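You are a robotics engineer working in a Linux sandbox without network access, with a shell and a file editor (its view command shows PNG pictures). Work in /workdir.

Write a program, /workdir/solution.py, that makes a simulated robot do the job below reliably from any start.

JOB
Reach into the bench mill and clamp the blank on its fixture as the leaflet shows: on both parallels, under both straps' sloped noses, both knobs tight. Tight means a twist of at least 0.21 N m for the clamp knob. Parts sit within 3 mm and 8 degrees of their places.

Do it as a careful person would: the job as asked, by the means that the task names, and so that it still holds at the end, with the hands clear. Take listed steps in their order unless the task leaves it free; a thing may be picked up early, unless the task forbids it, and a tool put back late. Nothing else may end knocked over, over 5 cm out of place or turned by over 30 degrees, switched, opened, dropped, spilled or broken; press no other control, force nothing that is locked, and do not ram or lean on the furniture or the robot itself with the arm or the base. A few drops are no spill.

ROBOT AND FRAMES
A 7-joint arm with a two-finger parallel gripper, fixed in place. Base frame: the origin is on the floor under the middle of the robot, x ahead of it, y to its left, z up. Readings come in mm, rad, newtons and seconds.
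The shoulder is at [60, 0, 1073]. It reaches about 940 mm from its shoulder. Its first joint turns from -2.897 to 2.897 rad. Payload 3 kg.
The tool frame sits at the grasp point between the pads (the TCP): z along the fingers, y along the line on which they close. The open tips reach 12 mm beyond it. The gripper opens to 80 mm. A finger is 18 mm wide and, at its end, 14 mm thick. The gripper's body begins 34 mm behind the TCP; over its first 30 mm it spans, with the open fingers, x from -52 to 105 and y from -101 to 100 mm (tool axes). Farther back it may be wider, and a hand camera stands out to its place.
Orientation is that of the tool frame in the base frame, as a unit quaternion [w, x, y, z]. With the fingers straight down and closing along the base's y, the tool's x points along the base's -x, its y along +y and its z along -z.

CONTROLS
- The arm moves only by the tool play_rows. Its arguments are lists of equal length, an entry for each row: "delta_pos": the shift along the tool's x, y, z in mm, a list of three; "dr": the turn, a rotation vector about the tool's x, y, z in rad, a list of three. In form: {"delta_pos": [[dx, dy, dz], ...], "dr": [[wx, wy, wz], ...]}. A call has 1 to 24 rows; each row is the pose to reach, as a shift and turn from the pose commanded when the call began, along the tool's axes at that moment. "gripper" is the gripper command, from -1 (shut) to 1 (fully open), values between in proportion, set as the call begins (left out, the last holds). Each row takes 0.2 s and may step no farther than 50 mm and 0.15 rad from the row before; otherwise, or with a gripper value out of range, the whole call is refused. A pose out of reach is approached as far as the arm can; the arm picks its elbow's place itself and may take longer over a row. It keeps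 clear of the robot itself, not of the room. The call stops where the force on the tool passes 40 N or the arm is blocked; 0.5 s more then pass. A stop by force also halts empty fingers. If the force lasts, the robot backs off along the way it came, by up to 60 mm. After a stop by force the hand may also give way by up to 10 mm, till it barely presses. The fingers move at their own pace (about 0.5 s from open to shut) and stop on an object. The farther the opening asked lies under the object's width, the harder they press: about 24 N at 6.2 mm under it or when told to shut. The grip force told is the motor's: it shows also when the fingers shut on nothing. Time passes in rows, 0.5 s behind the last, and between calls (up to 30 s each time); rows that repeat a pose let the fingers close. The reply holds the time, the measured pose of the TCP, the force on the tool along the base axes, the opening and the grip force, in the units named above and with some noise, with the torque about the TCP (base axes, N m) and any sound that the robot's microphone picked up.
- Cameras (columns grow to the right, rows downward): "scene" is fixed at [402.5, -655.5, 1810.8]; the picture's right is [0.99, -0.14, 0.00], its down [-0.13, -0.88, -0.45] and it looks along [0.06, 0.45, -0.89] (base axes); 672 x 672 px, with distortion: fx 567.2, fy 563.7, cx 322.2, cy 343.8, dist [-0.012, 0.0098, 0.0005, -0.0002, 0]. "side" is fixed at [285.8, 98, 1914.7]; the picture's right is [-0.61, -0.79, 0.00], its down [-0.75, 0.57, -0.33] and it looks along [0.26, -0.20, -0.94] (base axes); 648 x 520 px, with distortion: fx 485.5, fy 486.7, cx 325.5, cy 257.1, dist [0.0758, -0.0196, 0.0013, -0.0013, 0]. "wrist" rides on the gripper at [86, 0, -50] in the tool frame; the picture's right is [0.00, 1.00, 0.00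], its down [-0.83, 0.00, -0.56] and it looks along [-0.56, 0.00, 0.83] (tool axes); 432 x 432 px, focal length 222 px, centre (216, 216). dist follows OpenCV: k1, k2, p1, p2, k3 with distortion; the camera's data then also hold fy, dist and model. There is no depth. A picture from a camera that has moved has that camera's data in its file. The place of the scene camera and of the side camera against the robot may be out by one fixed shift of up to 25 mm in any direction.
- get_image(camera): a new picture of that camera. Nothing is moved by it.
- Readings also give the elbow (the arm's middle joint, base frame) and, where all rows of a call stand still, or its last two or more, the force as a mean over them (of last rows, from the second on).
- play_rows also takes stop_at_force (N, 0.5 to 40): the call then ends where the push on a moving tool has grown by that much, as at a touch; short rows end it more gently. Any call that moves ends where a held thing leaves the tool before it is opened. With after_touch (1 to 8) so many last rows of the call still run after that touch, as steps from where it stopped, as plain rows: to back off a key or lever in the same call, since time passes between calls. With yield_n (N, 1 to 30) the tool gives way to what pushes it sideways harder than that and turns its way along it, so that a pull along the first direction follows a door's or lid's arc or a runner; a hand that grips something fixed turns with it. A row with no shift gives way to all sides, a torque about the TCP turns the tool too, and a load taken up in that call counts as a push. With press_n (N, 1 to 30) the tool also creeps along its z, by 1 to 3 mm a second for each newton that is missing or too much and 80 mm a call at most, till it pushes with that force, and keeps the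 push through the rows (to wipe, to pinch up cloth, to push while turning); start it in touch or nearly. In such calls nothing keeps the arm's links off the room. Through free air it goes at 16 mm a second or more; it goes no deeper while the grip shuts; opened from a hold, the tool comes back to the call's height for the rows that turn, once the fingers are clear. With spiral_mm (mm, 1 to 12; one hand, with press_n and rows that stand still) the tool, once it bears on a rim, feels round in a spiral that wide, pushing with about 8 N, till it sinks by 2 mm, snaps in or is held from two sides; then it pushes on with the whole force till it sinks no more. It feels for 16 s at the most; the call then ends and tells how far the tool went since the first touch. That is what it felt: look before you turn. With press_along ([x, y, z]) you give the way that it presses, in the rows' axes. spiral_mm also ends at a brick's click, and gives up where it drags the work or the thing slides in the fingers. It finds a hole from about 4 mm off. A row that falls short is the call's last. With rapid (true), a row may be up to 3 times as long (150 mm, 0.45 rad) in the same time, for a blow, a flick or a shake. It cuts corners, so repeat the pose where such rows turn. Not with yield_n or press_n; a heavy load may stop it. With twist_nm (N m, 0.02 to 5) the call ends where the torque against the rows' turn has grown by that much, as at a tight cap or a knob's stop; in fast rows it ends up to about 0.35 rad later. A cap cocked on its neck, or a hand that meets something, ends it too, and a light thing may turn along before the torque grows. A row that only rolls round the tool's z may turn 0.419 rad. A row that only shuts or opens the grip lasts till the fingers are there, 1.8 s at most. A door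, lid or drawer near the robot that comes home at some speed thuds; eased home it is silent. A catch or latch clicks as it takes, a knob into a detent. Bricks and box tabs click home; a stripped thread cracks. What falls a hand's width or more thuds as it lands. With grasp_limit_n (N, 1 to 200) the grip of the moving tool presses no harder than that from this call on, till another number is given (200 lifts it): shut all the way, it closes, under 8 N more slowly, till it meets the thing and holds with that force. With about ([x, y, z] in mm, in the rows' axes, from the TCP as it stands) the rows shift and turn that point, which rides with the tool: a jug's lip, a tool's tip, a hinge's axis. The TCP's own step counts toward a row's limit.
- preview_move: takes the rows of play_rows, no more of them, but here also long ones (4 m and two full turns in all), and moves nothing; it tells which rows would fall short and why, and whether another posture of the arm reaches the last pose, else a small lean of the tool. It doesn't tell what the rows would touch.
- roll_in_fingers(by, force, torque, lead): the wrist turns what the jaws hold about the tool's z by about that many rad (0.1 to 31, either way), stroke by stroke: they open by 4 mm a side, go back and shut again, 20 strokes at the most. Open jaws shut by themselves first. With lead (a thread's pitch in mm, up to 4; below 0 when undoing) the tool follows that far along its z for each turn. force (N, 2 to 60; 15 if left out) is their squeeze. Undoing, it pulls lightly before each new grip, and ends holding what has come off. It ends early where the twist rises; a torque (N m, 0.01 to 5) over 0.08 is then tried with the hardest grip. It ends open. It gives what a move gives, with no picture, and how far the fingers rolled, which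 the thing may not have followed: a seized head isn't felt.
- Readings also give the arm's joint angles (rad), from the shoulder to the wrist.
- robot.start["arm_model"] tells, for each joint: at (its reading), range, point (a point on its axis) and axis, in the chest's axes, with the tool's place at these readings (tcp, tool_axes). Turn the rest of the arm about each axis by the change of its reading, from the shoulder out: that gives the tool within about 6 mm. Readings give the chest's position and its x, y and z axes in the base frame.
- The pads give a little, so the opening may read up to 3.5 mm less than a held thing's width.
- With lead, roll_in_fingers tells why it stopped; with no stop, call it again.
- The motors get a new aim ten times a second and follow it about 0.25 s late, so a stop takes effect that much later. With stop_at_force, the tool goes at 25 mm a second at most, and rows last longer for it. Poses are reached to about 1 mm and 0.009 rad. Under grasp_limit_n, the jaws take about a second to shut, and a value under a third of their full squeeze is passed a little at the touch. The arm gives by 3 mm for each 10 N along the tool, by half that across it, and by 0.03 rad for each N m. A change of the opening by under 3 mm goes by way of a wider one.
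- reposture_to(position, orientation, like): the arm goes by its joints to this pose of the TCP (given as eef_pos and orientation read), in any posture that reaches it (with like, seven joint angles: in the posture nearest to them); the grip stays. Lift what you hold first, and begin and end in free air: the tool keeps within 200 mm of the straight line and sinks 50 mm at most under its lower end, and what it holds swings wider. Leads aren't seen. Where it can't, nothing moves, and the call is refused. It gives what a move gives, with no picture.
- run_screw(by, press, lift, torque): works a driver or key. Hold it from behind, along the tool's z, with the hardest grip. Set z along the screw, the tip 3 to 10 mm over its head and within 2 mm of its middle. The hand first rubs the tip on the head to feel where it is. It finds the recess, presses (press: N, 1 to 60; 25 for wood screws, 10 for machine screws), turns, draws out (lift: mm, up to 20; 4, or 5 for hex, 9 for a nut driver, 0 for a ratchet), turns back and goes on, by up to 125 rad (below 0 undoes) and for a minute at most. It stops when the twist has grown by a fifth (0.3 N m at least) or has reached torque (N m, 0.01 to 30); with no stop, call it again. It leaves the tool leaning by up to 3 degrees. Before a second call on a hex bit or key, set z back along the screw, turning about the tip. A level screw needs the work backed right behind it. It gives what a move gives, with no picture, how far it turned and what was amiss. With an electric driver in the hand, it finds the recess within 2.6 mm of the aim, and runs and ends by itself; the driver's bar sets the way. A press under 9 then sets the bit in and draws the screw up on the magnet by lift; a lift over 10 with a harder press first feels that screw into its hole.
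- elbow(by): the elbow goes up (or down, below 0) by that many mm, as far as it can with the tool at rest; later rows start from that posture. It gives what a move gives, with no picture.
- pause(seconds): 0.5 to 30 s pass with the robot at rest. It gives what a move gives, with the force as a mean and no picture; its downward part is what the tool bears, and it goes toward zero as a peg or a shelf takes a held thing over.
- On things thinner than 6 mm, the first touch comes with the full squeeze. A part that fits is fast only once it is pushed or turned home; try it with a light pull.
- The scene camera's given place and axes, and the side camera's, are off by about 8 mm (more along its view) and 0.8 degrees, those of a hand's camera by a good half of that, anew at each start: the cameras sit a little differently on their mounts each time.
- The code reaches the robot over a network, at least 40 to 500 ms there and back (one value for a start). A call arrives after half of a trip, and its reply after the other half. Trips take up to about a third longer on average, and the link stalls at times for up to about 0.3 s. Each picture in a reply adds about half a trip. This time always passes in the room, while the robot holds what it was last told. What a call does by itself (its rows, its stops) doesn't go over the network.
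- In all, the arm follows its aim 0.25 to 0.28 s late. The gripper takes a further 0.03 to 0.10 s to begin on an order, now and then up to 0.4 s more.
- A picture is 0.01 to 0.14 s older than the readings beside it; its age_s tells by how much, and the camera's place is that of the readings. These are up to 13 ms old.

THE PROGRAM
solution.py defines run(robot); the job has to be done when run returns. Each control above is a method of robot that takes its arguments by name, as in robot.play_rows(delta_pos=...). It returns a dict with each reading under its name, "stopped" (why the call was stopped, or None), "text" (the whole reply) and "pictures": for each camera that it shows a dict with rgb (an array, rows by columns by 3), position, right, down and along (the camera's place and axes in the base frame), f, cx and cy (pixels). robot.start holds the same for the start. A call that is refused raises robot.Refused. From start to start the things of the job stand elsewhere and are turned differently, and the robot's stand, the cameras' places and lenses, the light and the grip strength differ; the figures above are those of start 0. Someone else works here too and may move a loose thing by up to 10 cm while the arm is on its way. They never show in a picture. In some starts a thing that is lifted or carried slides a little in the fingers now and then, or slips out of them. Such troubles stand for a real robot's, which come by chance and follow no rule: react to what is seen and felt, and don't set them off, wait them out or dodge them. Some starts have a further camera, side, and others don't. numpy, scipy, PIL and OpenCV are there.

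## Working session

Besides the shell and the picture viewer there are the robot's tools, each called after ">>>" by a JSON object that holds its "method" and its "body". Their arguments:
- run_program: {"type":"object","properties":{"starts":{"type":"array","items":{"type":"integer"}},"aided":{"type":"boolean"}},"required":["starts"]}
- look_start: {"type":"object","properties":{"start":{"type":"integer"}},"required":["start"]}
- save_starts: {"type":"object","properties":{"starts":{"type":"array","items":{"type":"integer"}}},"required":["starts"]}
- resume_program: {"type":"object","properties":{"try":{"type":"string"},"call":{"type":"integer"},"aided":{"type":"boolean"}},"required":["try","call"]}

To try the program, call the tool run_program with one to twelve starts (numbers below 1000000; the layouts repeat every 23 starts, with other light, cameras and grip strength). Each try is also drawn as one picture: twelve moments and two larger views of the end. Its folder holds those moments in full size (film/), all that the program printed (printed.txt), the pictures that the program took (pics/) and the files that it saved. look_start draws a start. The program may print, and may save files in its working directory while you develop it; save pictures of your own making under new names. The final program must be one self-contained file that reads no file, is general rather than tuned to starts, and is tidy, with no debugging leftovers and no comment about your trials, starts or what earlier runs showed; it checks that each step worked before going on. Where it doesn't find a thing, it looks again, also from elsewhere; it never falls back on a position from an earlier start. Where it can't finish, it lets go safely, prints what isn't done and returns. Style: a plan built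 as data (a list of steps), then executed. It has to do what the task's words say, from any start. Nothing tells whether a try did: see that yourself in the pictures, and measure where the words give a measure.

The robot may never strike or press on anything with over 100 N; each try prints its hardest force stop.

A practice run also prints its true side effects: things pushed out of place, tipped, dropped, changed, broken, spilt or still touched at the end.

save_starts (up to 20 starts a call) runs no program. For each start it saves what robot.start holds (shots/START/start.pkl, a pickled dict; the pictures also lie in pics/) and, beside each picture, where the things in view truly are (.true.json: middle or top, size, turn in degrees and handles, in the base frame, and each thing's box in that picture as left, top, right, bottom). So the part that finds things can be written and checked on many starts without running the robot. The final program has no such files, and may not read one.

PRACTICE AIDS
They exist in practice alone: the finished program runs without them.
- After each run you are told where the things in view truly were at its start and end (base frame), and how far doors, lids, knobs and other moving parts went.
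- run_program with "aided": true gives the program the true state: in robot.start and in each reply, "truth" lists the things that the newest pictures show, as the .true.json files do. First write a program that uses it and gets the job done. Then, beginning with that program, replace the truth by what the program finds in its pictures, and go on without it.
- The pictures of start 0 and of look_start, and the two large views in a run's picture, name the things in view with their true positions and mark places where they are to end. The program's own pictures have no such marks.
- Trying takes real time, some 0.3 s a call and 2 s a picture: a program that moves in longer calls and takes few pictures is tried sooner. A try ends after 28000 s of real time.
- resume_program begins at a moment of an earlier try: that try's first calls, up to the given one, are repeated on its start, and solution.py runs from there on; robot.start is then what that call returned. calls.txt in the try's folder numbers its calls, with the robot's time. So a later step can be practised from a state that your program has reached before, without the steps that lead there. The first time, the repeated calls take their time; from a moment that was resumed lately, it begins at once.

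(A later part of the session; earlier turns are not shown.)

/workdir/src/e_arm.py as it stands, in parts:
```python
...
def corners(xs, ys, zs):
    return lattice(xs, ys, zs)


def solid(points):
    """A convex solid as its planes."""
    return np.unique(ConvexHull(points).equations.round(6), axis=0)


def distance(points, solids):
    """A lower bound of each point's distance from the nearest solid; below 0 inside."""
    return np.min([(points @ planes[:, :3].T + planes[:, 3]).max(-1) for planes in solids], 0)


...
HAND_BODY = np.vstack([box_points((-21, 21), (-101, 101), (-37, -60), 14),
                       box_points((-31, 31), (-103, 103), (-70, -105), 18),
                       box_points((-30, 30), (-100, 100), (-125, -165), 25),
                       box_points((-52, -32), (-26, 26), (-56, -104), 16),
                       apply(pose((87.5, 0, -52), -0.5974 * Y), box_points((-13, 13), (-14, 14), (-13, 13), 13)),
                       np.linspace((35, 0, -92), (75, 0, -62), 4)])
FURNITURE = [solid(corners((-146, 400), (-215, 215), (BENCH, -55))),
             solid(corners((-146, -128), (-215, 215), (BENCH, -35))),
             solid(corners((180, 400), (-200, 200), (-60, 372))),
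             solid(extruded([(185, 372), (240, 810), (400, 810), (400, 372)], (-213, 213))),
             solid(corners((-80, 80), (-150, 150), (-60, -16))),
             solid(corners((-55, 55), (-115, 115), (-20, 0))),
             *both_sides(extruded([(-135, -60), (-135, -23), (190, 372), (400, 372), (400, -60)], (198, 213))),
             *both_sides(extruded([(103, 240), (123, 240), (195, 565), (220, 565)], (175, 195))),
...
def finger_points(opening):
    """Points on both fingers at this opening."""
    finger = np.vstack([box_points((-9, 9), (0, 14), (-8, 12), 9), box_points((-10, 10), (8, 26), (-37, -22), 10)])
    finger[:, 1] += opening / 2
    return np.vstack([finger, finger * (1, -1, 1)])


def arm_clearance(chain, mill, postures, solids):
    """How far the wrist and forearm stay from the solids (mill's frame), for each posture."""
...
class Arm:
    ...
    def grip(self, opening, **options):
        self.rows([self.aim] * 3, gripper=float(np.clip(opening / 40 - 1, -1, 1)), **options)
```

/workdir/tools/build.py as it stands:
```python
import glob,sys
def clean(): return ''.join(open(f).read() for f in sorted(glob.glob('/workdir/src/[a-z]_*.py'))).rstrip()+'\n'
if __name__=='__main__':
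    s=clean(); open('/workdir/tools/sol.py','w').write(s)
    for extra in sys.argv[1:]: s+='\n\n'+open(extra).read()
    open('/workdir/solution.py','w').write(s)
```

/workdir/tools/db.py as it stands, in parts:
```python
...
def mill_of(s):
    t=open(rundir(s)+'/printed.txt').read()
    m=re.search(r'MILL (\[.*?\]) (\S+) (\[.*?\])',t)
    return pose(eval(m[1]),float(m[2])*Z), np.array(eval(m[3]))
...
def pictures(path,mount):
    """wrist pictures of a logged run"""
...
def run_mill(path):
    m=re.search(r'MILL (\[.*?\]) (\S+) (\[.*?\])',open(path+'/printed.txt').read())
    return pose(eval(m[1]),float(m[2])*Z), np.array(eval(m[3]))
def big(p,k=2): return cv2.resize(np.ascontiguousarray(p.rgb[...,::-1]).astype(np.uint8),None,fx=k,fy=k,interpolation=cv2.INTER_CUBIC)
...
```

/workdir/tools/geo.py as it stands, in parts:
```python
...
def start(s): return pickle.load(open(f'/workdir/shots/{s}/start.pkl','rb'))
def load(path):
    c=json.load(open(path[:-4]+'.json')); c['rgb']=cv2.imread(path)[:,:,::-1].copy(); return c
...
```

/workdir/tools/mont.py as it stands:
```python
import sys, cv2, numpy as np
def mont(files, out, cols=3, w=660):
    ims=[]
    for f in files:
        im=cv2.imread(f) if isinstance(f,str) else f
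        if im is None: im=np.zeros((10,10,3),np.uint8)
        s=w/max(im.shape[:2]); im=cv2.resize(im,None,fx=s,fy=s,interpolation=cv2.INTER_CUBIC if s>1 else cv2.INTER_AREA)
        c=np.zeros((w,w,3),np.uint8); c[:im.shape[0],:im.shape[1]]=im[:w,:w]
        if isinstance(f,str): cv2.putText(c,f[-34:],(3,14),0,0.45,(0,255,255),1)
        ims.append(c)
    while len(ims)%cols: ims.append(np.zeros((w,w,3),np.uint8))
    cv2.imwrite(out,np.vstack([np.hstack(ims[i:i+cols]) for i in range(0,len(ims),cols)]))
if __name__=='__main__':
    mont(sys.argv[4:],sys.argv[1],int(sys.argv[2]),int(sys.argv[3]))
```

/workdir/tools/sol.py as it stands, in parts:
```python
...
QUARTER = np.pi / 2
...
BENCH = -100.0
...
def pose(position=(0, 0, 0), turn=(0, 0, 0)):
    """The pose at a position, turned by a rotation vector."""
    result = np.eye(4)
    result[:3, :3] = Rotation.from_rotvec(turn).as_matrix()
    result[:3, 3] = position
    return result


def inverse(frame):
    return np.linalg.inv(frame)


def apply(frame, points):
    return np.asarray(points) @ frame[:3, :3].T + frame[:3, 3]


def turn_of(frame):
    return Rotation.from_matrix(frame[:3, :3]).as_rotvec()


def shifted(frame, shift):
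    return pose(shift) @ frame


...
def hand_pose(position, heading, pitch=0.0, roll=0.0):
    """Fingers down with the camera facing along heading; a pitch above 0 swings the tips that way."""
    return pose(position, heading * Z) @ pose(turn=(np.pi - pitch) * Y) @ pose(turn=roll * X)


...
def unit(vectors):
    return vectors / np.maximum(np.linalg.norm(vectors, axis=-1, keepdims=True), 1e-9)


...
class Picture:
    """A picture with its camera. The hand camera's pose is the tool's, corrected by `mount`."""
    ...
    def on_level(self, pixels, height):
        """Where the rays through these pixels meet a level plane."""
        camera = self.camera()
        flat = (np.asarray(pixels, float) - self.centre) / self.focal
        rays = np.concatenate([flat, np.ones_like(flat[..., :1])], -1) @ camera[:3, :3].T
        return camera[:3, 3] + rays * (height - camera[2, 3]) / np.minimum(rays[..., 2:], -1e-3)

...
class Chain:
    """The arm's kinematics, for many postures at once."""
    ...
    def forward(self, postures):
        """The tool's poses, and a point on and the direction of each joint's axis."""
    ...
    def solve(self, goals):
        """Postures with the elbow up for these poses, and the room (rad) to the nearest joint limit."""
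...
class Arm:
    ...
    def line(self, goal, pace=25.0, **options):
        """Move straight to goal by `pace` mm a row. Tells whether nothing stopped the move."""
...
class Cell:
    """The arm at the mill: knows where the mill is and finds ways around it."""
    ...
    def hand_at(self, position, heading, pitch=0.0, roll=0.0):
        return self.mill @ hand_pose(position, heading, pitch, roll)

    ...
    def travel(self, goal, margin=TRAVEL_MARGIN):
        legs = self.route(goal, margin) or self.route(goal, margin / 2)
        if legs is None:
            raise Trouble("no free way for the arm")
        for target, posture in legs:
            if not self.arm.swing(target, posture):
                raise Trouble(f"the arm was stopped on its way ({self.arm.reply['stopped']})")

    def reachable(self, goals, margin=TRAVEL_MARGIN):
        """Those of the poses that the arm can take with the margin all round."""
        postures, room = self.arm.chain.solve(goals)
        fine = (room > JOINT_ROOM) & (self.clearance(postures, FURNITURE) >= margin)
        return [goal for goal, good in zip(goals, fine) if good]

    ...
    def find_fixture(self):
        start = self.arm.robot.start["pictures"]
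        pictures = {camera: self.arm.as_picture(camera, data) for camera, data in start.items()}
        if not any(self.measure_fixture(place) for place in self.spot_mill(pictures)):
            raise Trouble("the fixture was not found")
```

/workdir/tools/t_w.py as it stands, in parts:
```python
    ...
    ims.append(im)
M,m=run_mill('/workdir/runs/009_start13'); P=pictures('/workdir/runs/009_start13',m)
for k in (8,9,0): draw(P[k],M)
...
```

View /workdir/view/a.png

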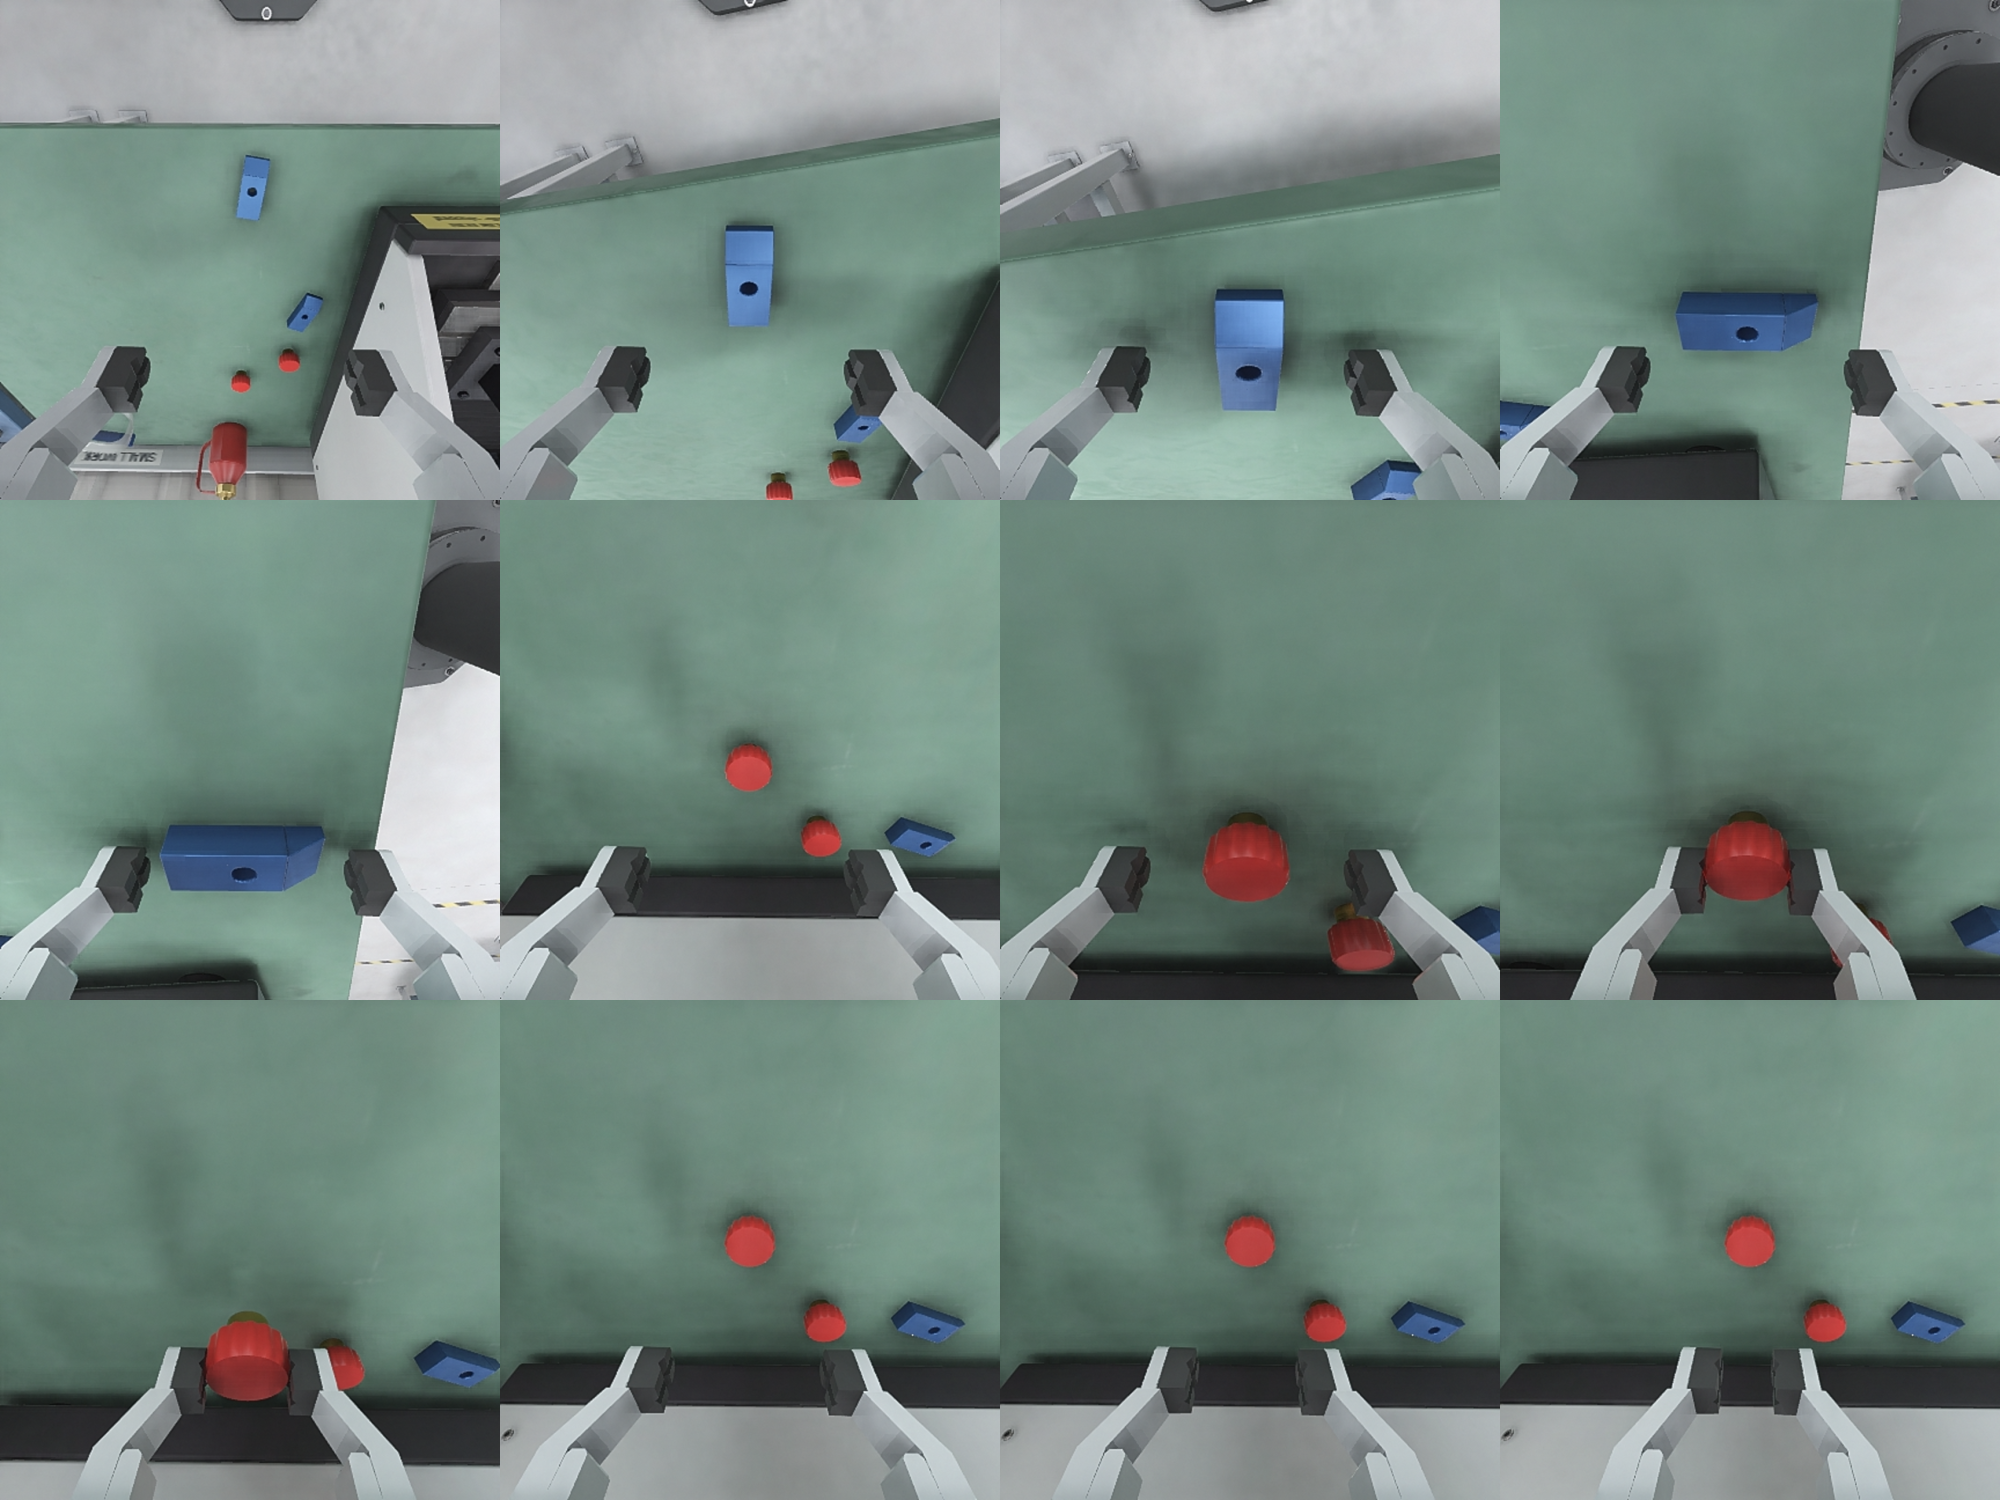

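```bash
cd /workdir/tools; cat > t_s.py <<'E'
from db import *
from mont import mont
L=pickle.load(open('/workdir/runs/004_start0/log.pkl','rb'))
M,m=mill_of(0)
P=[Picture(d,np.array(d['p']),m,d['width']) for d in L]
M2,m2=run_mill('/workdir/runs/009_start13'); Q=pictures('/workdir/runs/009_start13',m2)
def crop(p,x,y,w,k):
    im=big(p,k)[y*k:(y+w)*k,x*k:(x+w)*k].copy()
    for g in range(0,432,10):
        if x<=g<x+w: cv2.line(im,((g-x)*k+k//2,0),((g-x)*k+k//2,8),(0,255,255),1); cv2.putText(im,str(g),((g-x)*k-8,20),0,0.35,(0,255,255),1)
        if y<=g<y+w: cv2.line(im,(0,(g-y)*k+k//2),(8,(g-y)*k+k//2),(0,255,255),1); cv2.putText(im,str(g),(10,(g-y)*k+6),0,0.35,(0,255,255),1)
    return im
if __name__=='__main__':
    mont([crop(P[29],135,225,160,6),crop(P[31],130,230,160,6),crop(Q[9],0,140,96,10),crop(P[35],165,260,96,10)],'/workdir/view/a.png',2,960)
E
python3 t_s.py
```

```text
(no output)
```

View /workdir/view/a.png

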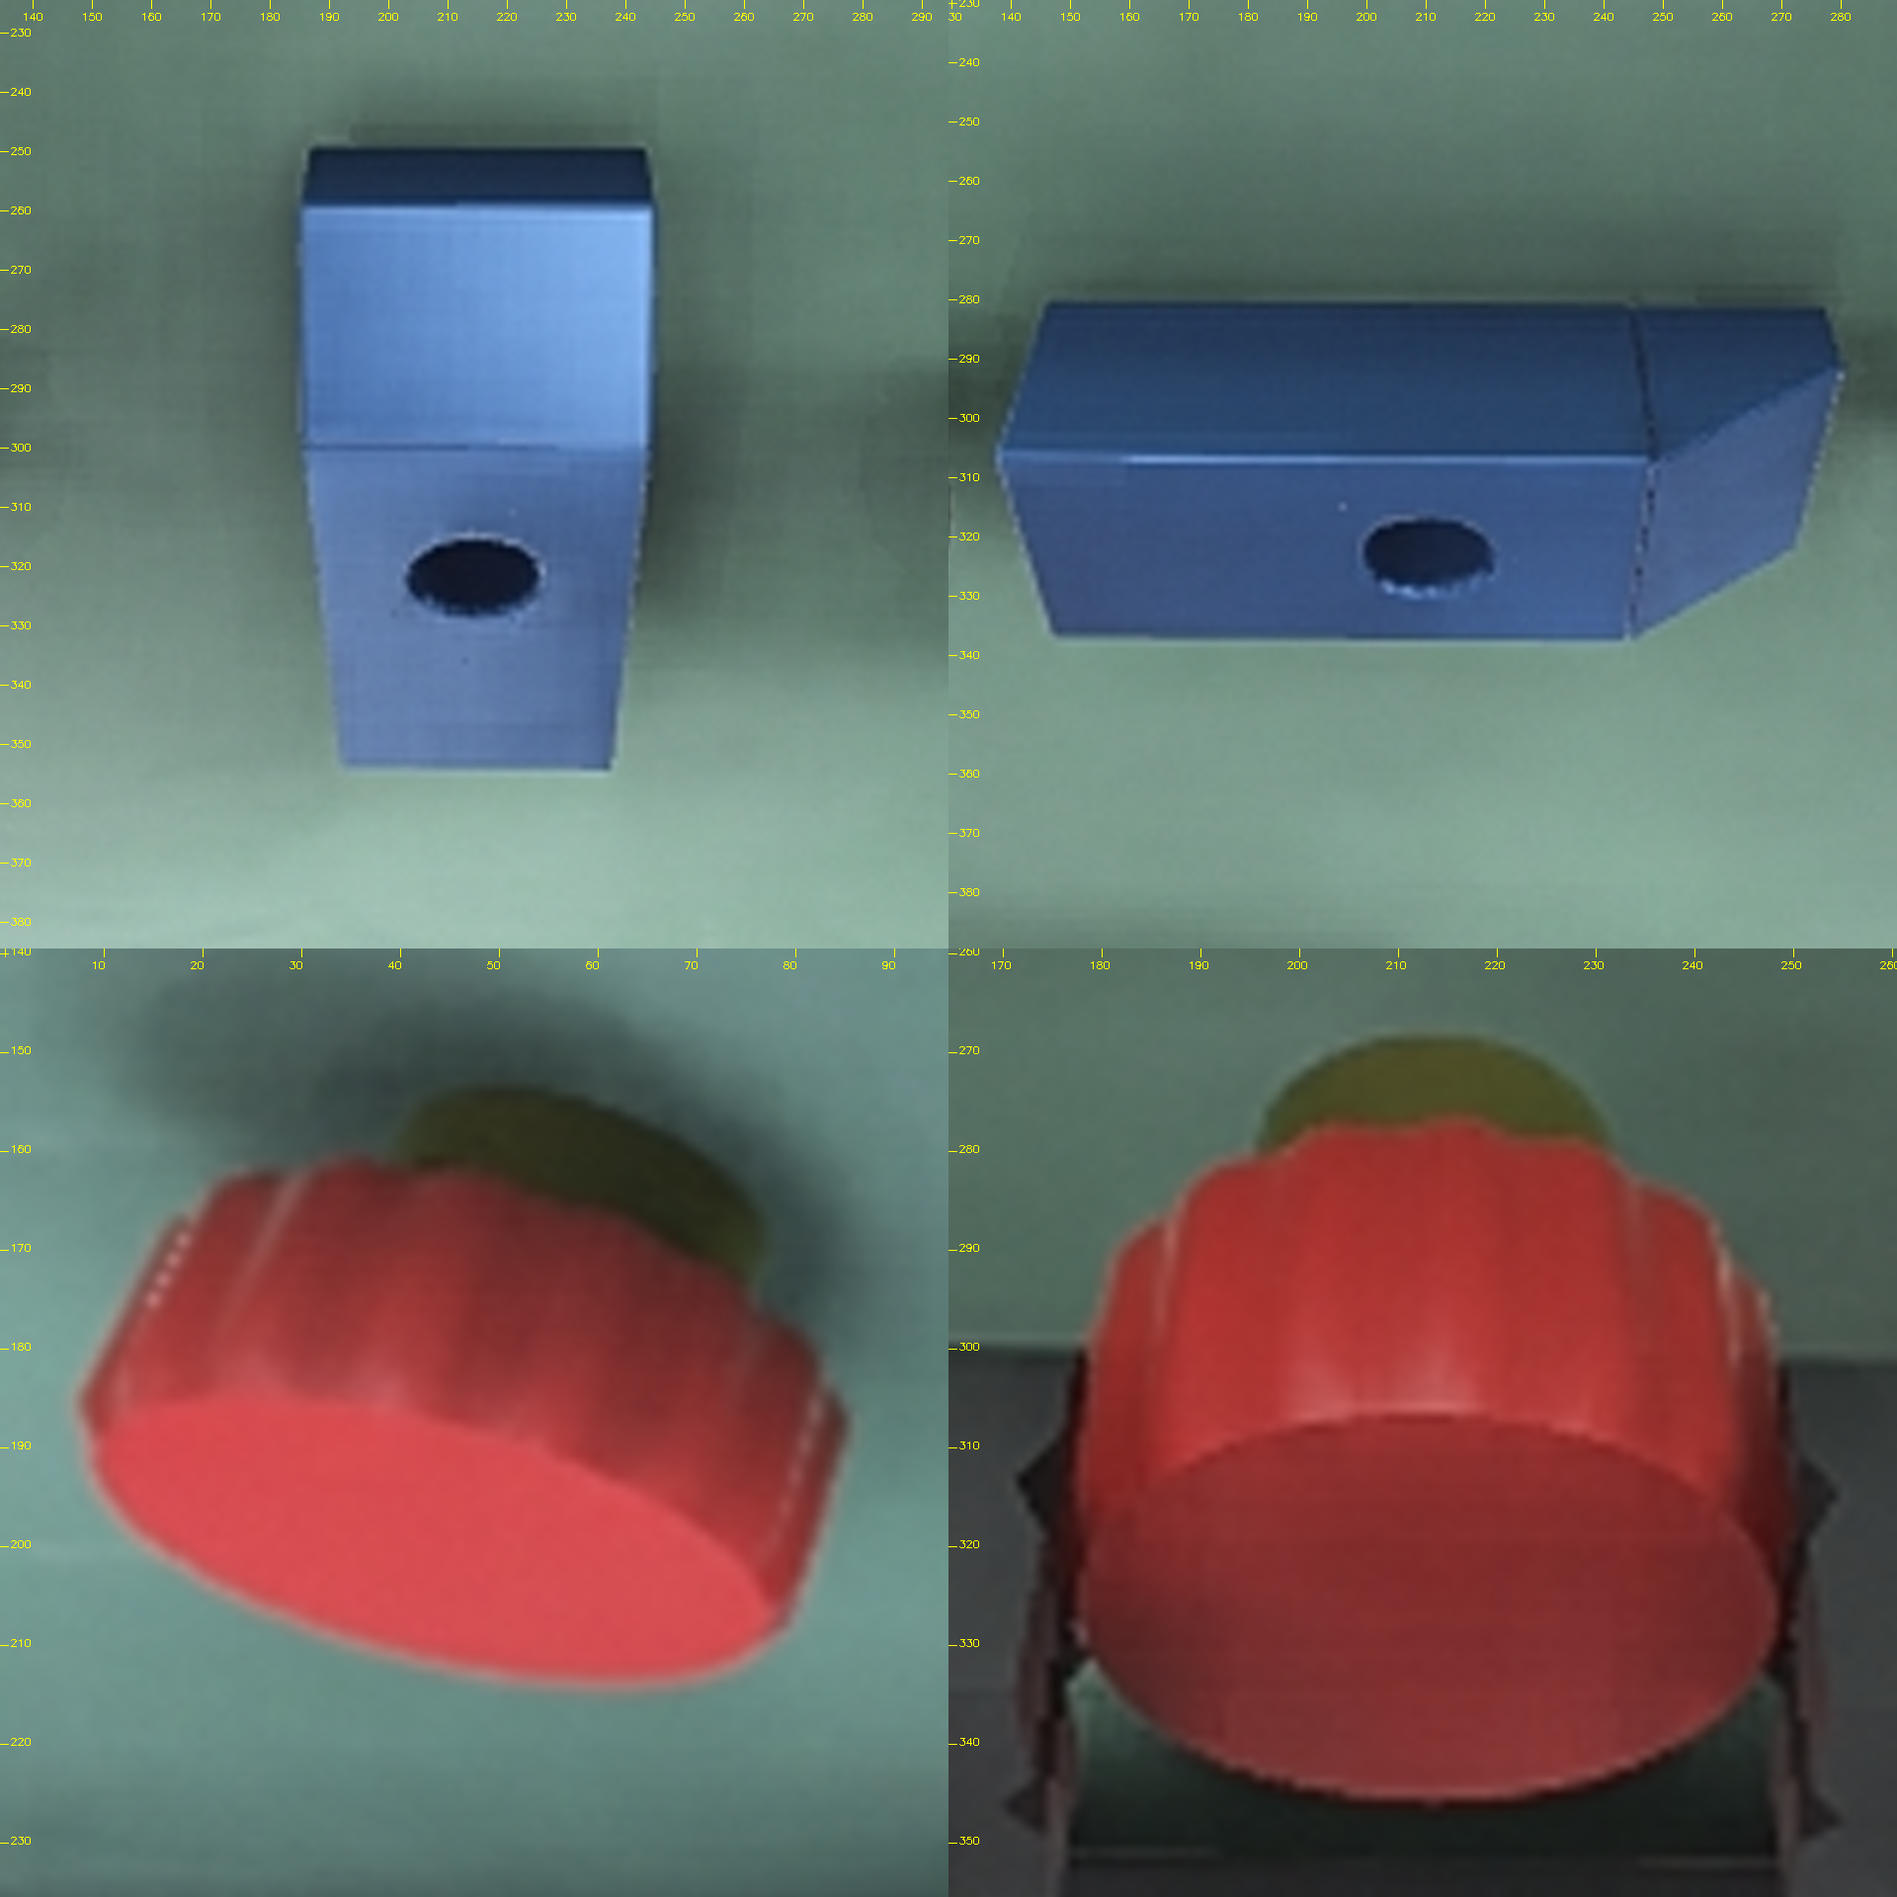

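```bash
cd /workdir/tools; cat > t_s2.py <<'E'
from t_s import *
a=lambda x,y:(135+(x+.5)/6-.5,225+(y+.5)/6-.5); b=lambda x,y:(130+(x-960+.5)/6-.5,230+(y+.5)/6-.5)
def lv(p,px,z): return apply(inverse(M),p.on_level(px,M[2,3]+z))
pts={}
for n,pa,pb in (('heeltopnear',(346,775),(1011,458)),('heeltopfar',(619,779),(1066,643)),('creasenear',(307,452),(1675,467)),('creasefar',(657,454),(1653,648)),('nosetopnear',(306,208),(1864,372)),('nosetopfar',(661,208),(1815,554)),('nosebotnear',(315,150),(1846,313)),('hole',(479,584),(1446,565))):
    pts[n]=tri([(P[29],a(*pa)),(P[31],b(*pb))],M)
o=(pts['heeltopnear']+pts['heeltopfar'])/2; d=(pts['nosetopnear']+pts['nosetopfar'])/2-o; d[2]=0; d=unit(d); F=pose([o[0],o[1],-100],np.arctan2(d[1],d[0])*Z)
for n,v in pts.items(): print(n,apply(inverse(F),v).round(2))
z=pts['hole'][2]
print('hole d',np.linalg.norm(lv(P[29],a(412,584),z)-lv(P[29],a(547,584),z)),np.linalg.norm(lv(P[29],a(479,543),z)-lv(P[29],a(479,625),z)))
# knob in Q[9]
c=lambda x,y:((x+.5)/10-.5,140+(y-960+.5)/10-.5)
def circ(p,pxs,z,M):
    q=np.array([apply(inverse(M),p.on_level(x,M[2,3]+z)) for x in pxs])[:,:2]
    s=np.linalg.lstsq(np.c_[2*q,np.ones(len(q))],(q**2).sum(1),rcond=None)[0]; return s[:2].round(2),np.sqrt(s[2]+s[:2]@s[:2]).round(2)
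top=[c(*v) for v in ((92,1475),(240,1412),(450,1436),(650,1520),(785,1640),(620,1712),(400,1680),(200,1595))]
for z in (-76,-75,-74): print('top',z,circ(Q[9],top,z,M2))
hub=[c(*v) for v in ((400,1160),(440,1112),(520,1097),(620,1118),(720,1170),(775,1240))]
for z in (-101,-100,-99): print('hub',z,circ(Q[9],hub,z,M2))
bot=[c(*v) for v in ((180,1232),(235,1190),(350,1170),(470,1183),(620,1230),(790,1335),(830,1385),(856,1432))]
for z in (-91,-90,-89,-88,-87): print('capbot',z,circ(Q[9],bot,z,M2))
E
python3 t_s2.py
```

```text
heeltopnear [-0.02 11.94 12.54]
heeltopfar [  0.02 -11.94  12.79]
creasenear [46.09 11.93 12.89]
creasefar [ 46.52 -11.77  13.11]
nosetopnear [61.11 11.88  4.88]
nosetopfar [ 61.15 -11.88   4.94]
nosebotnear [61.09 11.86 -0.69]
hole [30.27  0.17 13.05]
hole d 10.064727510891494 10.859384089168673
top -76 (array([ -70.62, -322.15]), np.float64(15.25))
top -75 (array([ -72.05, -323.76]), np.float64(15.0))
top -74 (array([ -73.48, -325.38]), np.float64(14.76))
hub -101 (array([ -70.9 , -322.69]), np.float64(9.3))
hub -100 (array([ -71.92, -323.85]), np.float64(9.19))
hub -99 (array([ -72.94, -325.  ]), np.float64(9.09))
capbot -91 (array([ -69.56, -321.59]), np.float64(15.84))
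capbot -90 (array([ -70.73, -322.91]), np.float64(15.64))
capbot -89 (array([ -71.91, -324.22]), np.float64(15.43))
capbot -88 (array([ -73.08, -325.54]), np.float64(15.23))
capbot -87 (array([ -74.25, -326.85]), np.float64(15.03))
```

```bash
cd /workdir; python3 - <<'E'
import re
p='src/e_arm.py'; s=open(p).read()
s=s.replace('''FURNITURE = [solid(corners((-146, 400), (-215, 215), (BENCH, -55))),
             solid(corners((-146, -128), (-215, 215), (BENCH, -35))),''','''FURNITURE = [solid(corners((-150, 400), (-210, 210), (BENCH, -50))),
             solid(corners((-150, -134), (-210, 210), (BENCH, -20))),''')
s=s.replace("(-135, -60), (-135, -23), (190, 372), (400, 372), (400, -60)], (198, 213))","(-135, -60), (-135, -20), (190, 372), (400, 372), (400, -60)], (194, 210))")
open(p,'w').write(s)
E
cat > tools/x_probe.py <<'E'
def run(robot):
    cell = Cell(robot); cell.find_fixture(); print('MILL', cell.mill[:3,3].round(2).tolist(), turn_of(cell.mill)[2].round(5), cell.arm.mount.round(4).tolist())
    arm = cell.arm; arm.grip(40)
    Q=QUARTER
    for v,d in [(((80,-300,0),Q,0),Y*100),(((80,-290,0),Q,0.25),Y*100),(((80,-280,0),Q,0.5),Y*100),(((80,-280,0),Q,0.65),Y*100),
                (((80,-360,0),-Q,0),Y*100),(((80,-330,0),-Q,-0.5),Y*100),(((80,-290,0),-Q,-0.9),Y*100),(((80,-280,0),-Q,-1.1),Y*100),
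                (((80,-360,0),0,0),Y*100),(((80,-340,0),0,0,0.5),Y*100),(((80,-340,0),0,0,-0.5),Y*100),(((80,-340,0),0.7,0),Y*100),(((80,-340,0),0.7,0.4),Y*100),
                (((-20,-330,-10),Q,0.7),-Z*80),(((-20,-330,-30),Q,0.45),-Z*80),(((-20,-330,-30),-Q,-1.15),-Z*80),(((-20,-330,-30),0,0),-Z*80),(((-20,-330,-30),0,0,0.7),-Z*80),
                (((-170,0,70),0,0),-Z*150),(((-175,0,70),Q,0),-Z*150)]:
        goals = cell.reachable([cell.hand_at(*v)],12)
        if not goals: print(v,'unreachable'); continue
        try: cell.travel(goals[0])
        except Trouble as e: print(v,e); continue
        pts=np.vstack([HAND_BODY,finger_points(40)]); S=FURNITURE+[solid(corners((-220,600),(-900,900),(-200,-100)))]
        arm.line(shifted(goals[0],cell.mill[:3,:3]@d),10,stop_at_force=3)
        T=inverse(cell.mill)@arm.tool; dist=distance(apply(T,pts),S)
        print(np.round(v[1:],2),T[:3,3].round(1),'model gap',dist.min().round(1),pts[dist.argmin()].round(),'arm',arm_clearance(arm.chain,cell.mill,arm.joints[None],S).round(),'F',np.round(np.array(arm.reply['wrist_force'])@arm.tool[:3,:3],1),'T',np.round(np.array(arm.reply['ft_torque'])@arm.tool[:3,:3],2))
        arm.line(goals[0])
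E
python3 tools/build.py tools/x_probe.py
```

```text
(no output)
```

>>> {"method": "run_program", "body": {"starts": [3]}}

```text
start 3: the program ran to its end; ended at 146 s after 60 calls; force stops 0; side effects: none; picture: runs/010_start3/film.png
truly, at the start (base frame, mm): short blank middle [512.0, 699.0, 751.0], turned 18.0 degrees; short parallel middle [575.0, 497.0, 752.0], turned -116.0 degrees; clamp strap middle [669.0, -26.0, 747.0], turned 77.0 degrees; short parallel middle [437.0, 599.0, 752.0], turned -60.0 degrees; clamp strap middle [518.0, -45.0, 747.0], turned -2.0 degrees; clamp knob middle [409.0, -64.0, 752.0], turned 47.0 degrees; clamp knob middle [411.0, 15.0, 752.0], turned -75.0 degrees
truly, at the end (base frame, mm): short blank middle [512.0, 699.0, 751.0], turned 18.0 degrees; short parallel middle [575.0, 497.0, 752.0], turned -116.0 degrees; clamp strap middle [669.0, -26.0, 747.0], turned 77.0 degrees; short parallel middle [437.0, 599.0, 752.0], turned -60.0 degrees; clamp strap middle [519.0, -45.0, 747.0], turned -2.0 degrees; clamp knob middle [409.0, -64.0, 752.0], turned 47.0 degrees; clamp knob middle [411.0, 15.0, 752.0], turned -75.0 degrees
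fixture at [570.3 249.9 841.3], turned 0.0 degrees, from 7 views
MILL [570.29, 249.94, 841.25] 0.00077 [-0.6264, -2.6182, 11.6289, -0.0115, 0.003, -0.0006]
((80, -300, 0), 1.5707963267948966, 0) unreachable
((80, -290, 0), 1.5707963267948966, 0.25) unreachable
[1.57 0.5 ] [ 8.020e+01 -2.611e+02  2.000e-01] model gap 31.6 [-52.  26. -56.] arm [-3.] F [ 0.3 -0.4 -0.6] T [ 0.02 -0.01  0.04]
[1.57 0.65] [ 8.170e+01 -2.322e+02 -2.000e-01] model gap 6.7 [-9. 34. 12.] arm [2.] F [ 0.2 -0.2 -0. ] T [-0.01  0.   -0.02]
((80, -360, 0), -1.5707963267948966, 0) unreachable
[-1.57 -0.5 ] [ 7.940e+01 -2.724e+02 -2.000e-01] model gap -3.6 [106.  14. -55.] arm [9.] F [ 0.3  0.4 -0.2] T [-0.   -0.02  0.02]
[-1.57 -0.9 ] [  79.7 -230.9   -0.3] model gap -7.0 [ 91. -14. -34.] arm [54.] F [-0.5 -1.1 -1.6] T [-0.03  0.22  0.04]
[-1.57 -1.1 ] [  80.  -225.2    0.4] model gap 0.4 [ 9. 34. 12.] arm [84.] F [-0.5 -0.5 -0.4] T [0.01 0.01 0.03]
((80, -360, 0), 0, 0) unreachable
((80, -340, 0), 0, 0, 0.5) unreachable
[ 0.   0.  -0.5] [ 7.990e+01 -2.778e+02  1.000e-01] model gap -2.9 [-21. 101. -37.] arm [16.] F [-0.2 -0.2 -0.8] T [-0.02 -0.03  0.01]
((80, -340, 0), 0.7, 0) unreachable
[0.7 0.4] [  79.8 -307.4    1.4] model gap 15.9 [-21. 101. -37.] arm [-12.] F [ 1.1  0.2 -0.3] T [ 0.04 -0.01  0.  ]
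[1.57 0.7 ] [ -19.4 -330.7  -77.4] model gap -9.4 [ 91.  14. -34.] arm [78.] F [-0.6 -0.4  0.1] T [0.03 0.05 0.  ]
[1.57 0.45] [ -19.9 -330.4  -86.4] model gap -1.1 [ 9. 34. 12.] arm [49.] F [-1.5  0.4 -3.7] T [-0.03  0.03  0.04]
[-1.57 -1.15] [ -19.5 -329.8  -72.5] model gap 3.5 [-52. -26. -56.] arm [36.] F [ 0.6  0.  -0.6] T [ 0.03 -0.06  0.01]
[0 0] [ -20.  -330.1  -75. ] model gap 12.9 [  9. -34.  12.] arm [15.] F [ 1.7 -1.  -2.8] T [-0.09  0.05 -0.03]
((-20, -330, -30), 0, 0, 0.7) unreachable
[0 0] [-169.6   -0.5  -66.2] model gap -1.5 [ -21. -101.  -37.] arm [41.] F [ 0.5 -1.  -2.4] T [-0.03 -0.13 -0.  ]
[1.57 0.  ] [-1.75e+02  1.00e-01 -9.00e+00] model gap -0.9 [  9. -27.  12.] arm [78.] F [-0.4  0.6 -0.5] T [0.   0.01 0.01]
```

```bash
cd /workdir/tools; cat > t_k.py <<'E'
from db import *
st=pickle.load(open('/workdir/shots/3/start.pkl','rb')); ch=Chain(st)
M,m=mill_of(3); Q=QUARTER
V=[((80,-261,0),Q,0.5),((81,-232,0),Q,0.65),((80,-307,1),0.7,0.4),((80,-300,0),Q,0),((80,-360,0),0,0)]
q,room=ch.solve([M@hand_pose(*v) for v in V]); print(q.round(2),room)
tool,points,axes=ch.forward(q); I=inverse(M)
for i in range(len(V)): print('elbow',apply(I,points[i,3]).round(),'wrist',apply(I,points[i,5]).round(),'side',axes[i,5].round(2),'j7',apply(I,points[i,6]).round())
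print(arm_clearance(ch,M,q,FURNITURE))
E
python3 t_k.py; cat /workdir/runs/010_start3/calls.txt | sed -n 14,24p; ls /workdir/runs/010_start3/film
```

```text
[[-0.12  0.52  0.    1.98  0.69  0.84 -2.22]
 [-0.11  0.54  0.    1.96  0.85  0.93 -2.31]
 [-0.09  0.44  0.    2.17  0.88  0.37 -1.59]
 [-0.08  0.47  0.    2.06  0.    0.61 -1.66]
 [-0.18  0.49  0.    2.03  0.    0.62 -0.18]] [1.05486912 1.07967496 0.86747551 0.97645542 1.00840943]
elbow [-284. -278.  466.] wrist [  10. -314.  207.] side [0.6  0.7  0.38] j7 [  80. -309.   88.]
elbow [-278. -277.  460.] wrist [  16. -310.  201.] side [0.67 0.59 0.45] j7 [  81. -293.   80.]
elbow [-301. -268.  482.] wrist [ -37. -291.  192.] side [0.72 0.58 0.39] j7 [  50. -332.   93.]
elbow [-293. -268.  475.] wrist [  -8. -293.  207.] side [ 0.08  1.   -0.  ] j7 [  80. -300.  100.]
elbow [-292. -291.  471.] wrist [  -7. -344.  207.] side [ 0.18  0.98 -0.  ] j7 [  80. -360.  100.]
[ -2.3619612    2.9844924  -14.15146148  -8.28816443   5.21358005]
14 28.3 s get_image
15 30.1 s play_rows
16 41.0 s reposture_to
17 42.1 s reposture_to
18 44.2 s reposture_to
19 45.2 s reposture_to
20 47.4 s play_rows
21 48.4 s play_rows
22 49.4 s reposture_to
23 52.8 s play_rows
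24 54.0 s play_rows
00_0s.png
01_17s.png
02_28s.png
03_47s.png
04_59s.png
05_71s.png
06_79s.png
07_92s.png
08_109s.png
09_122s.png
10_137s.png
11_146s.png
```

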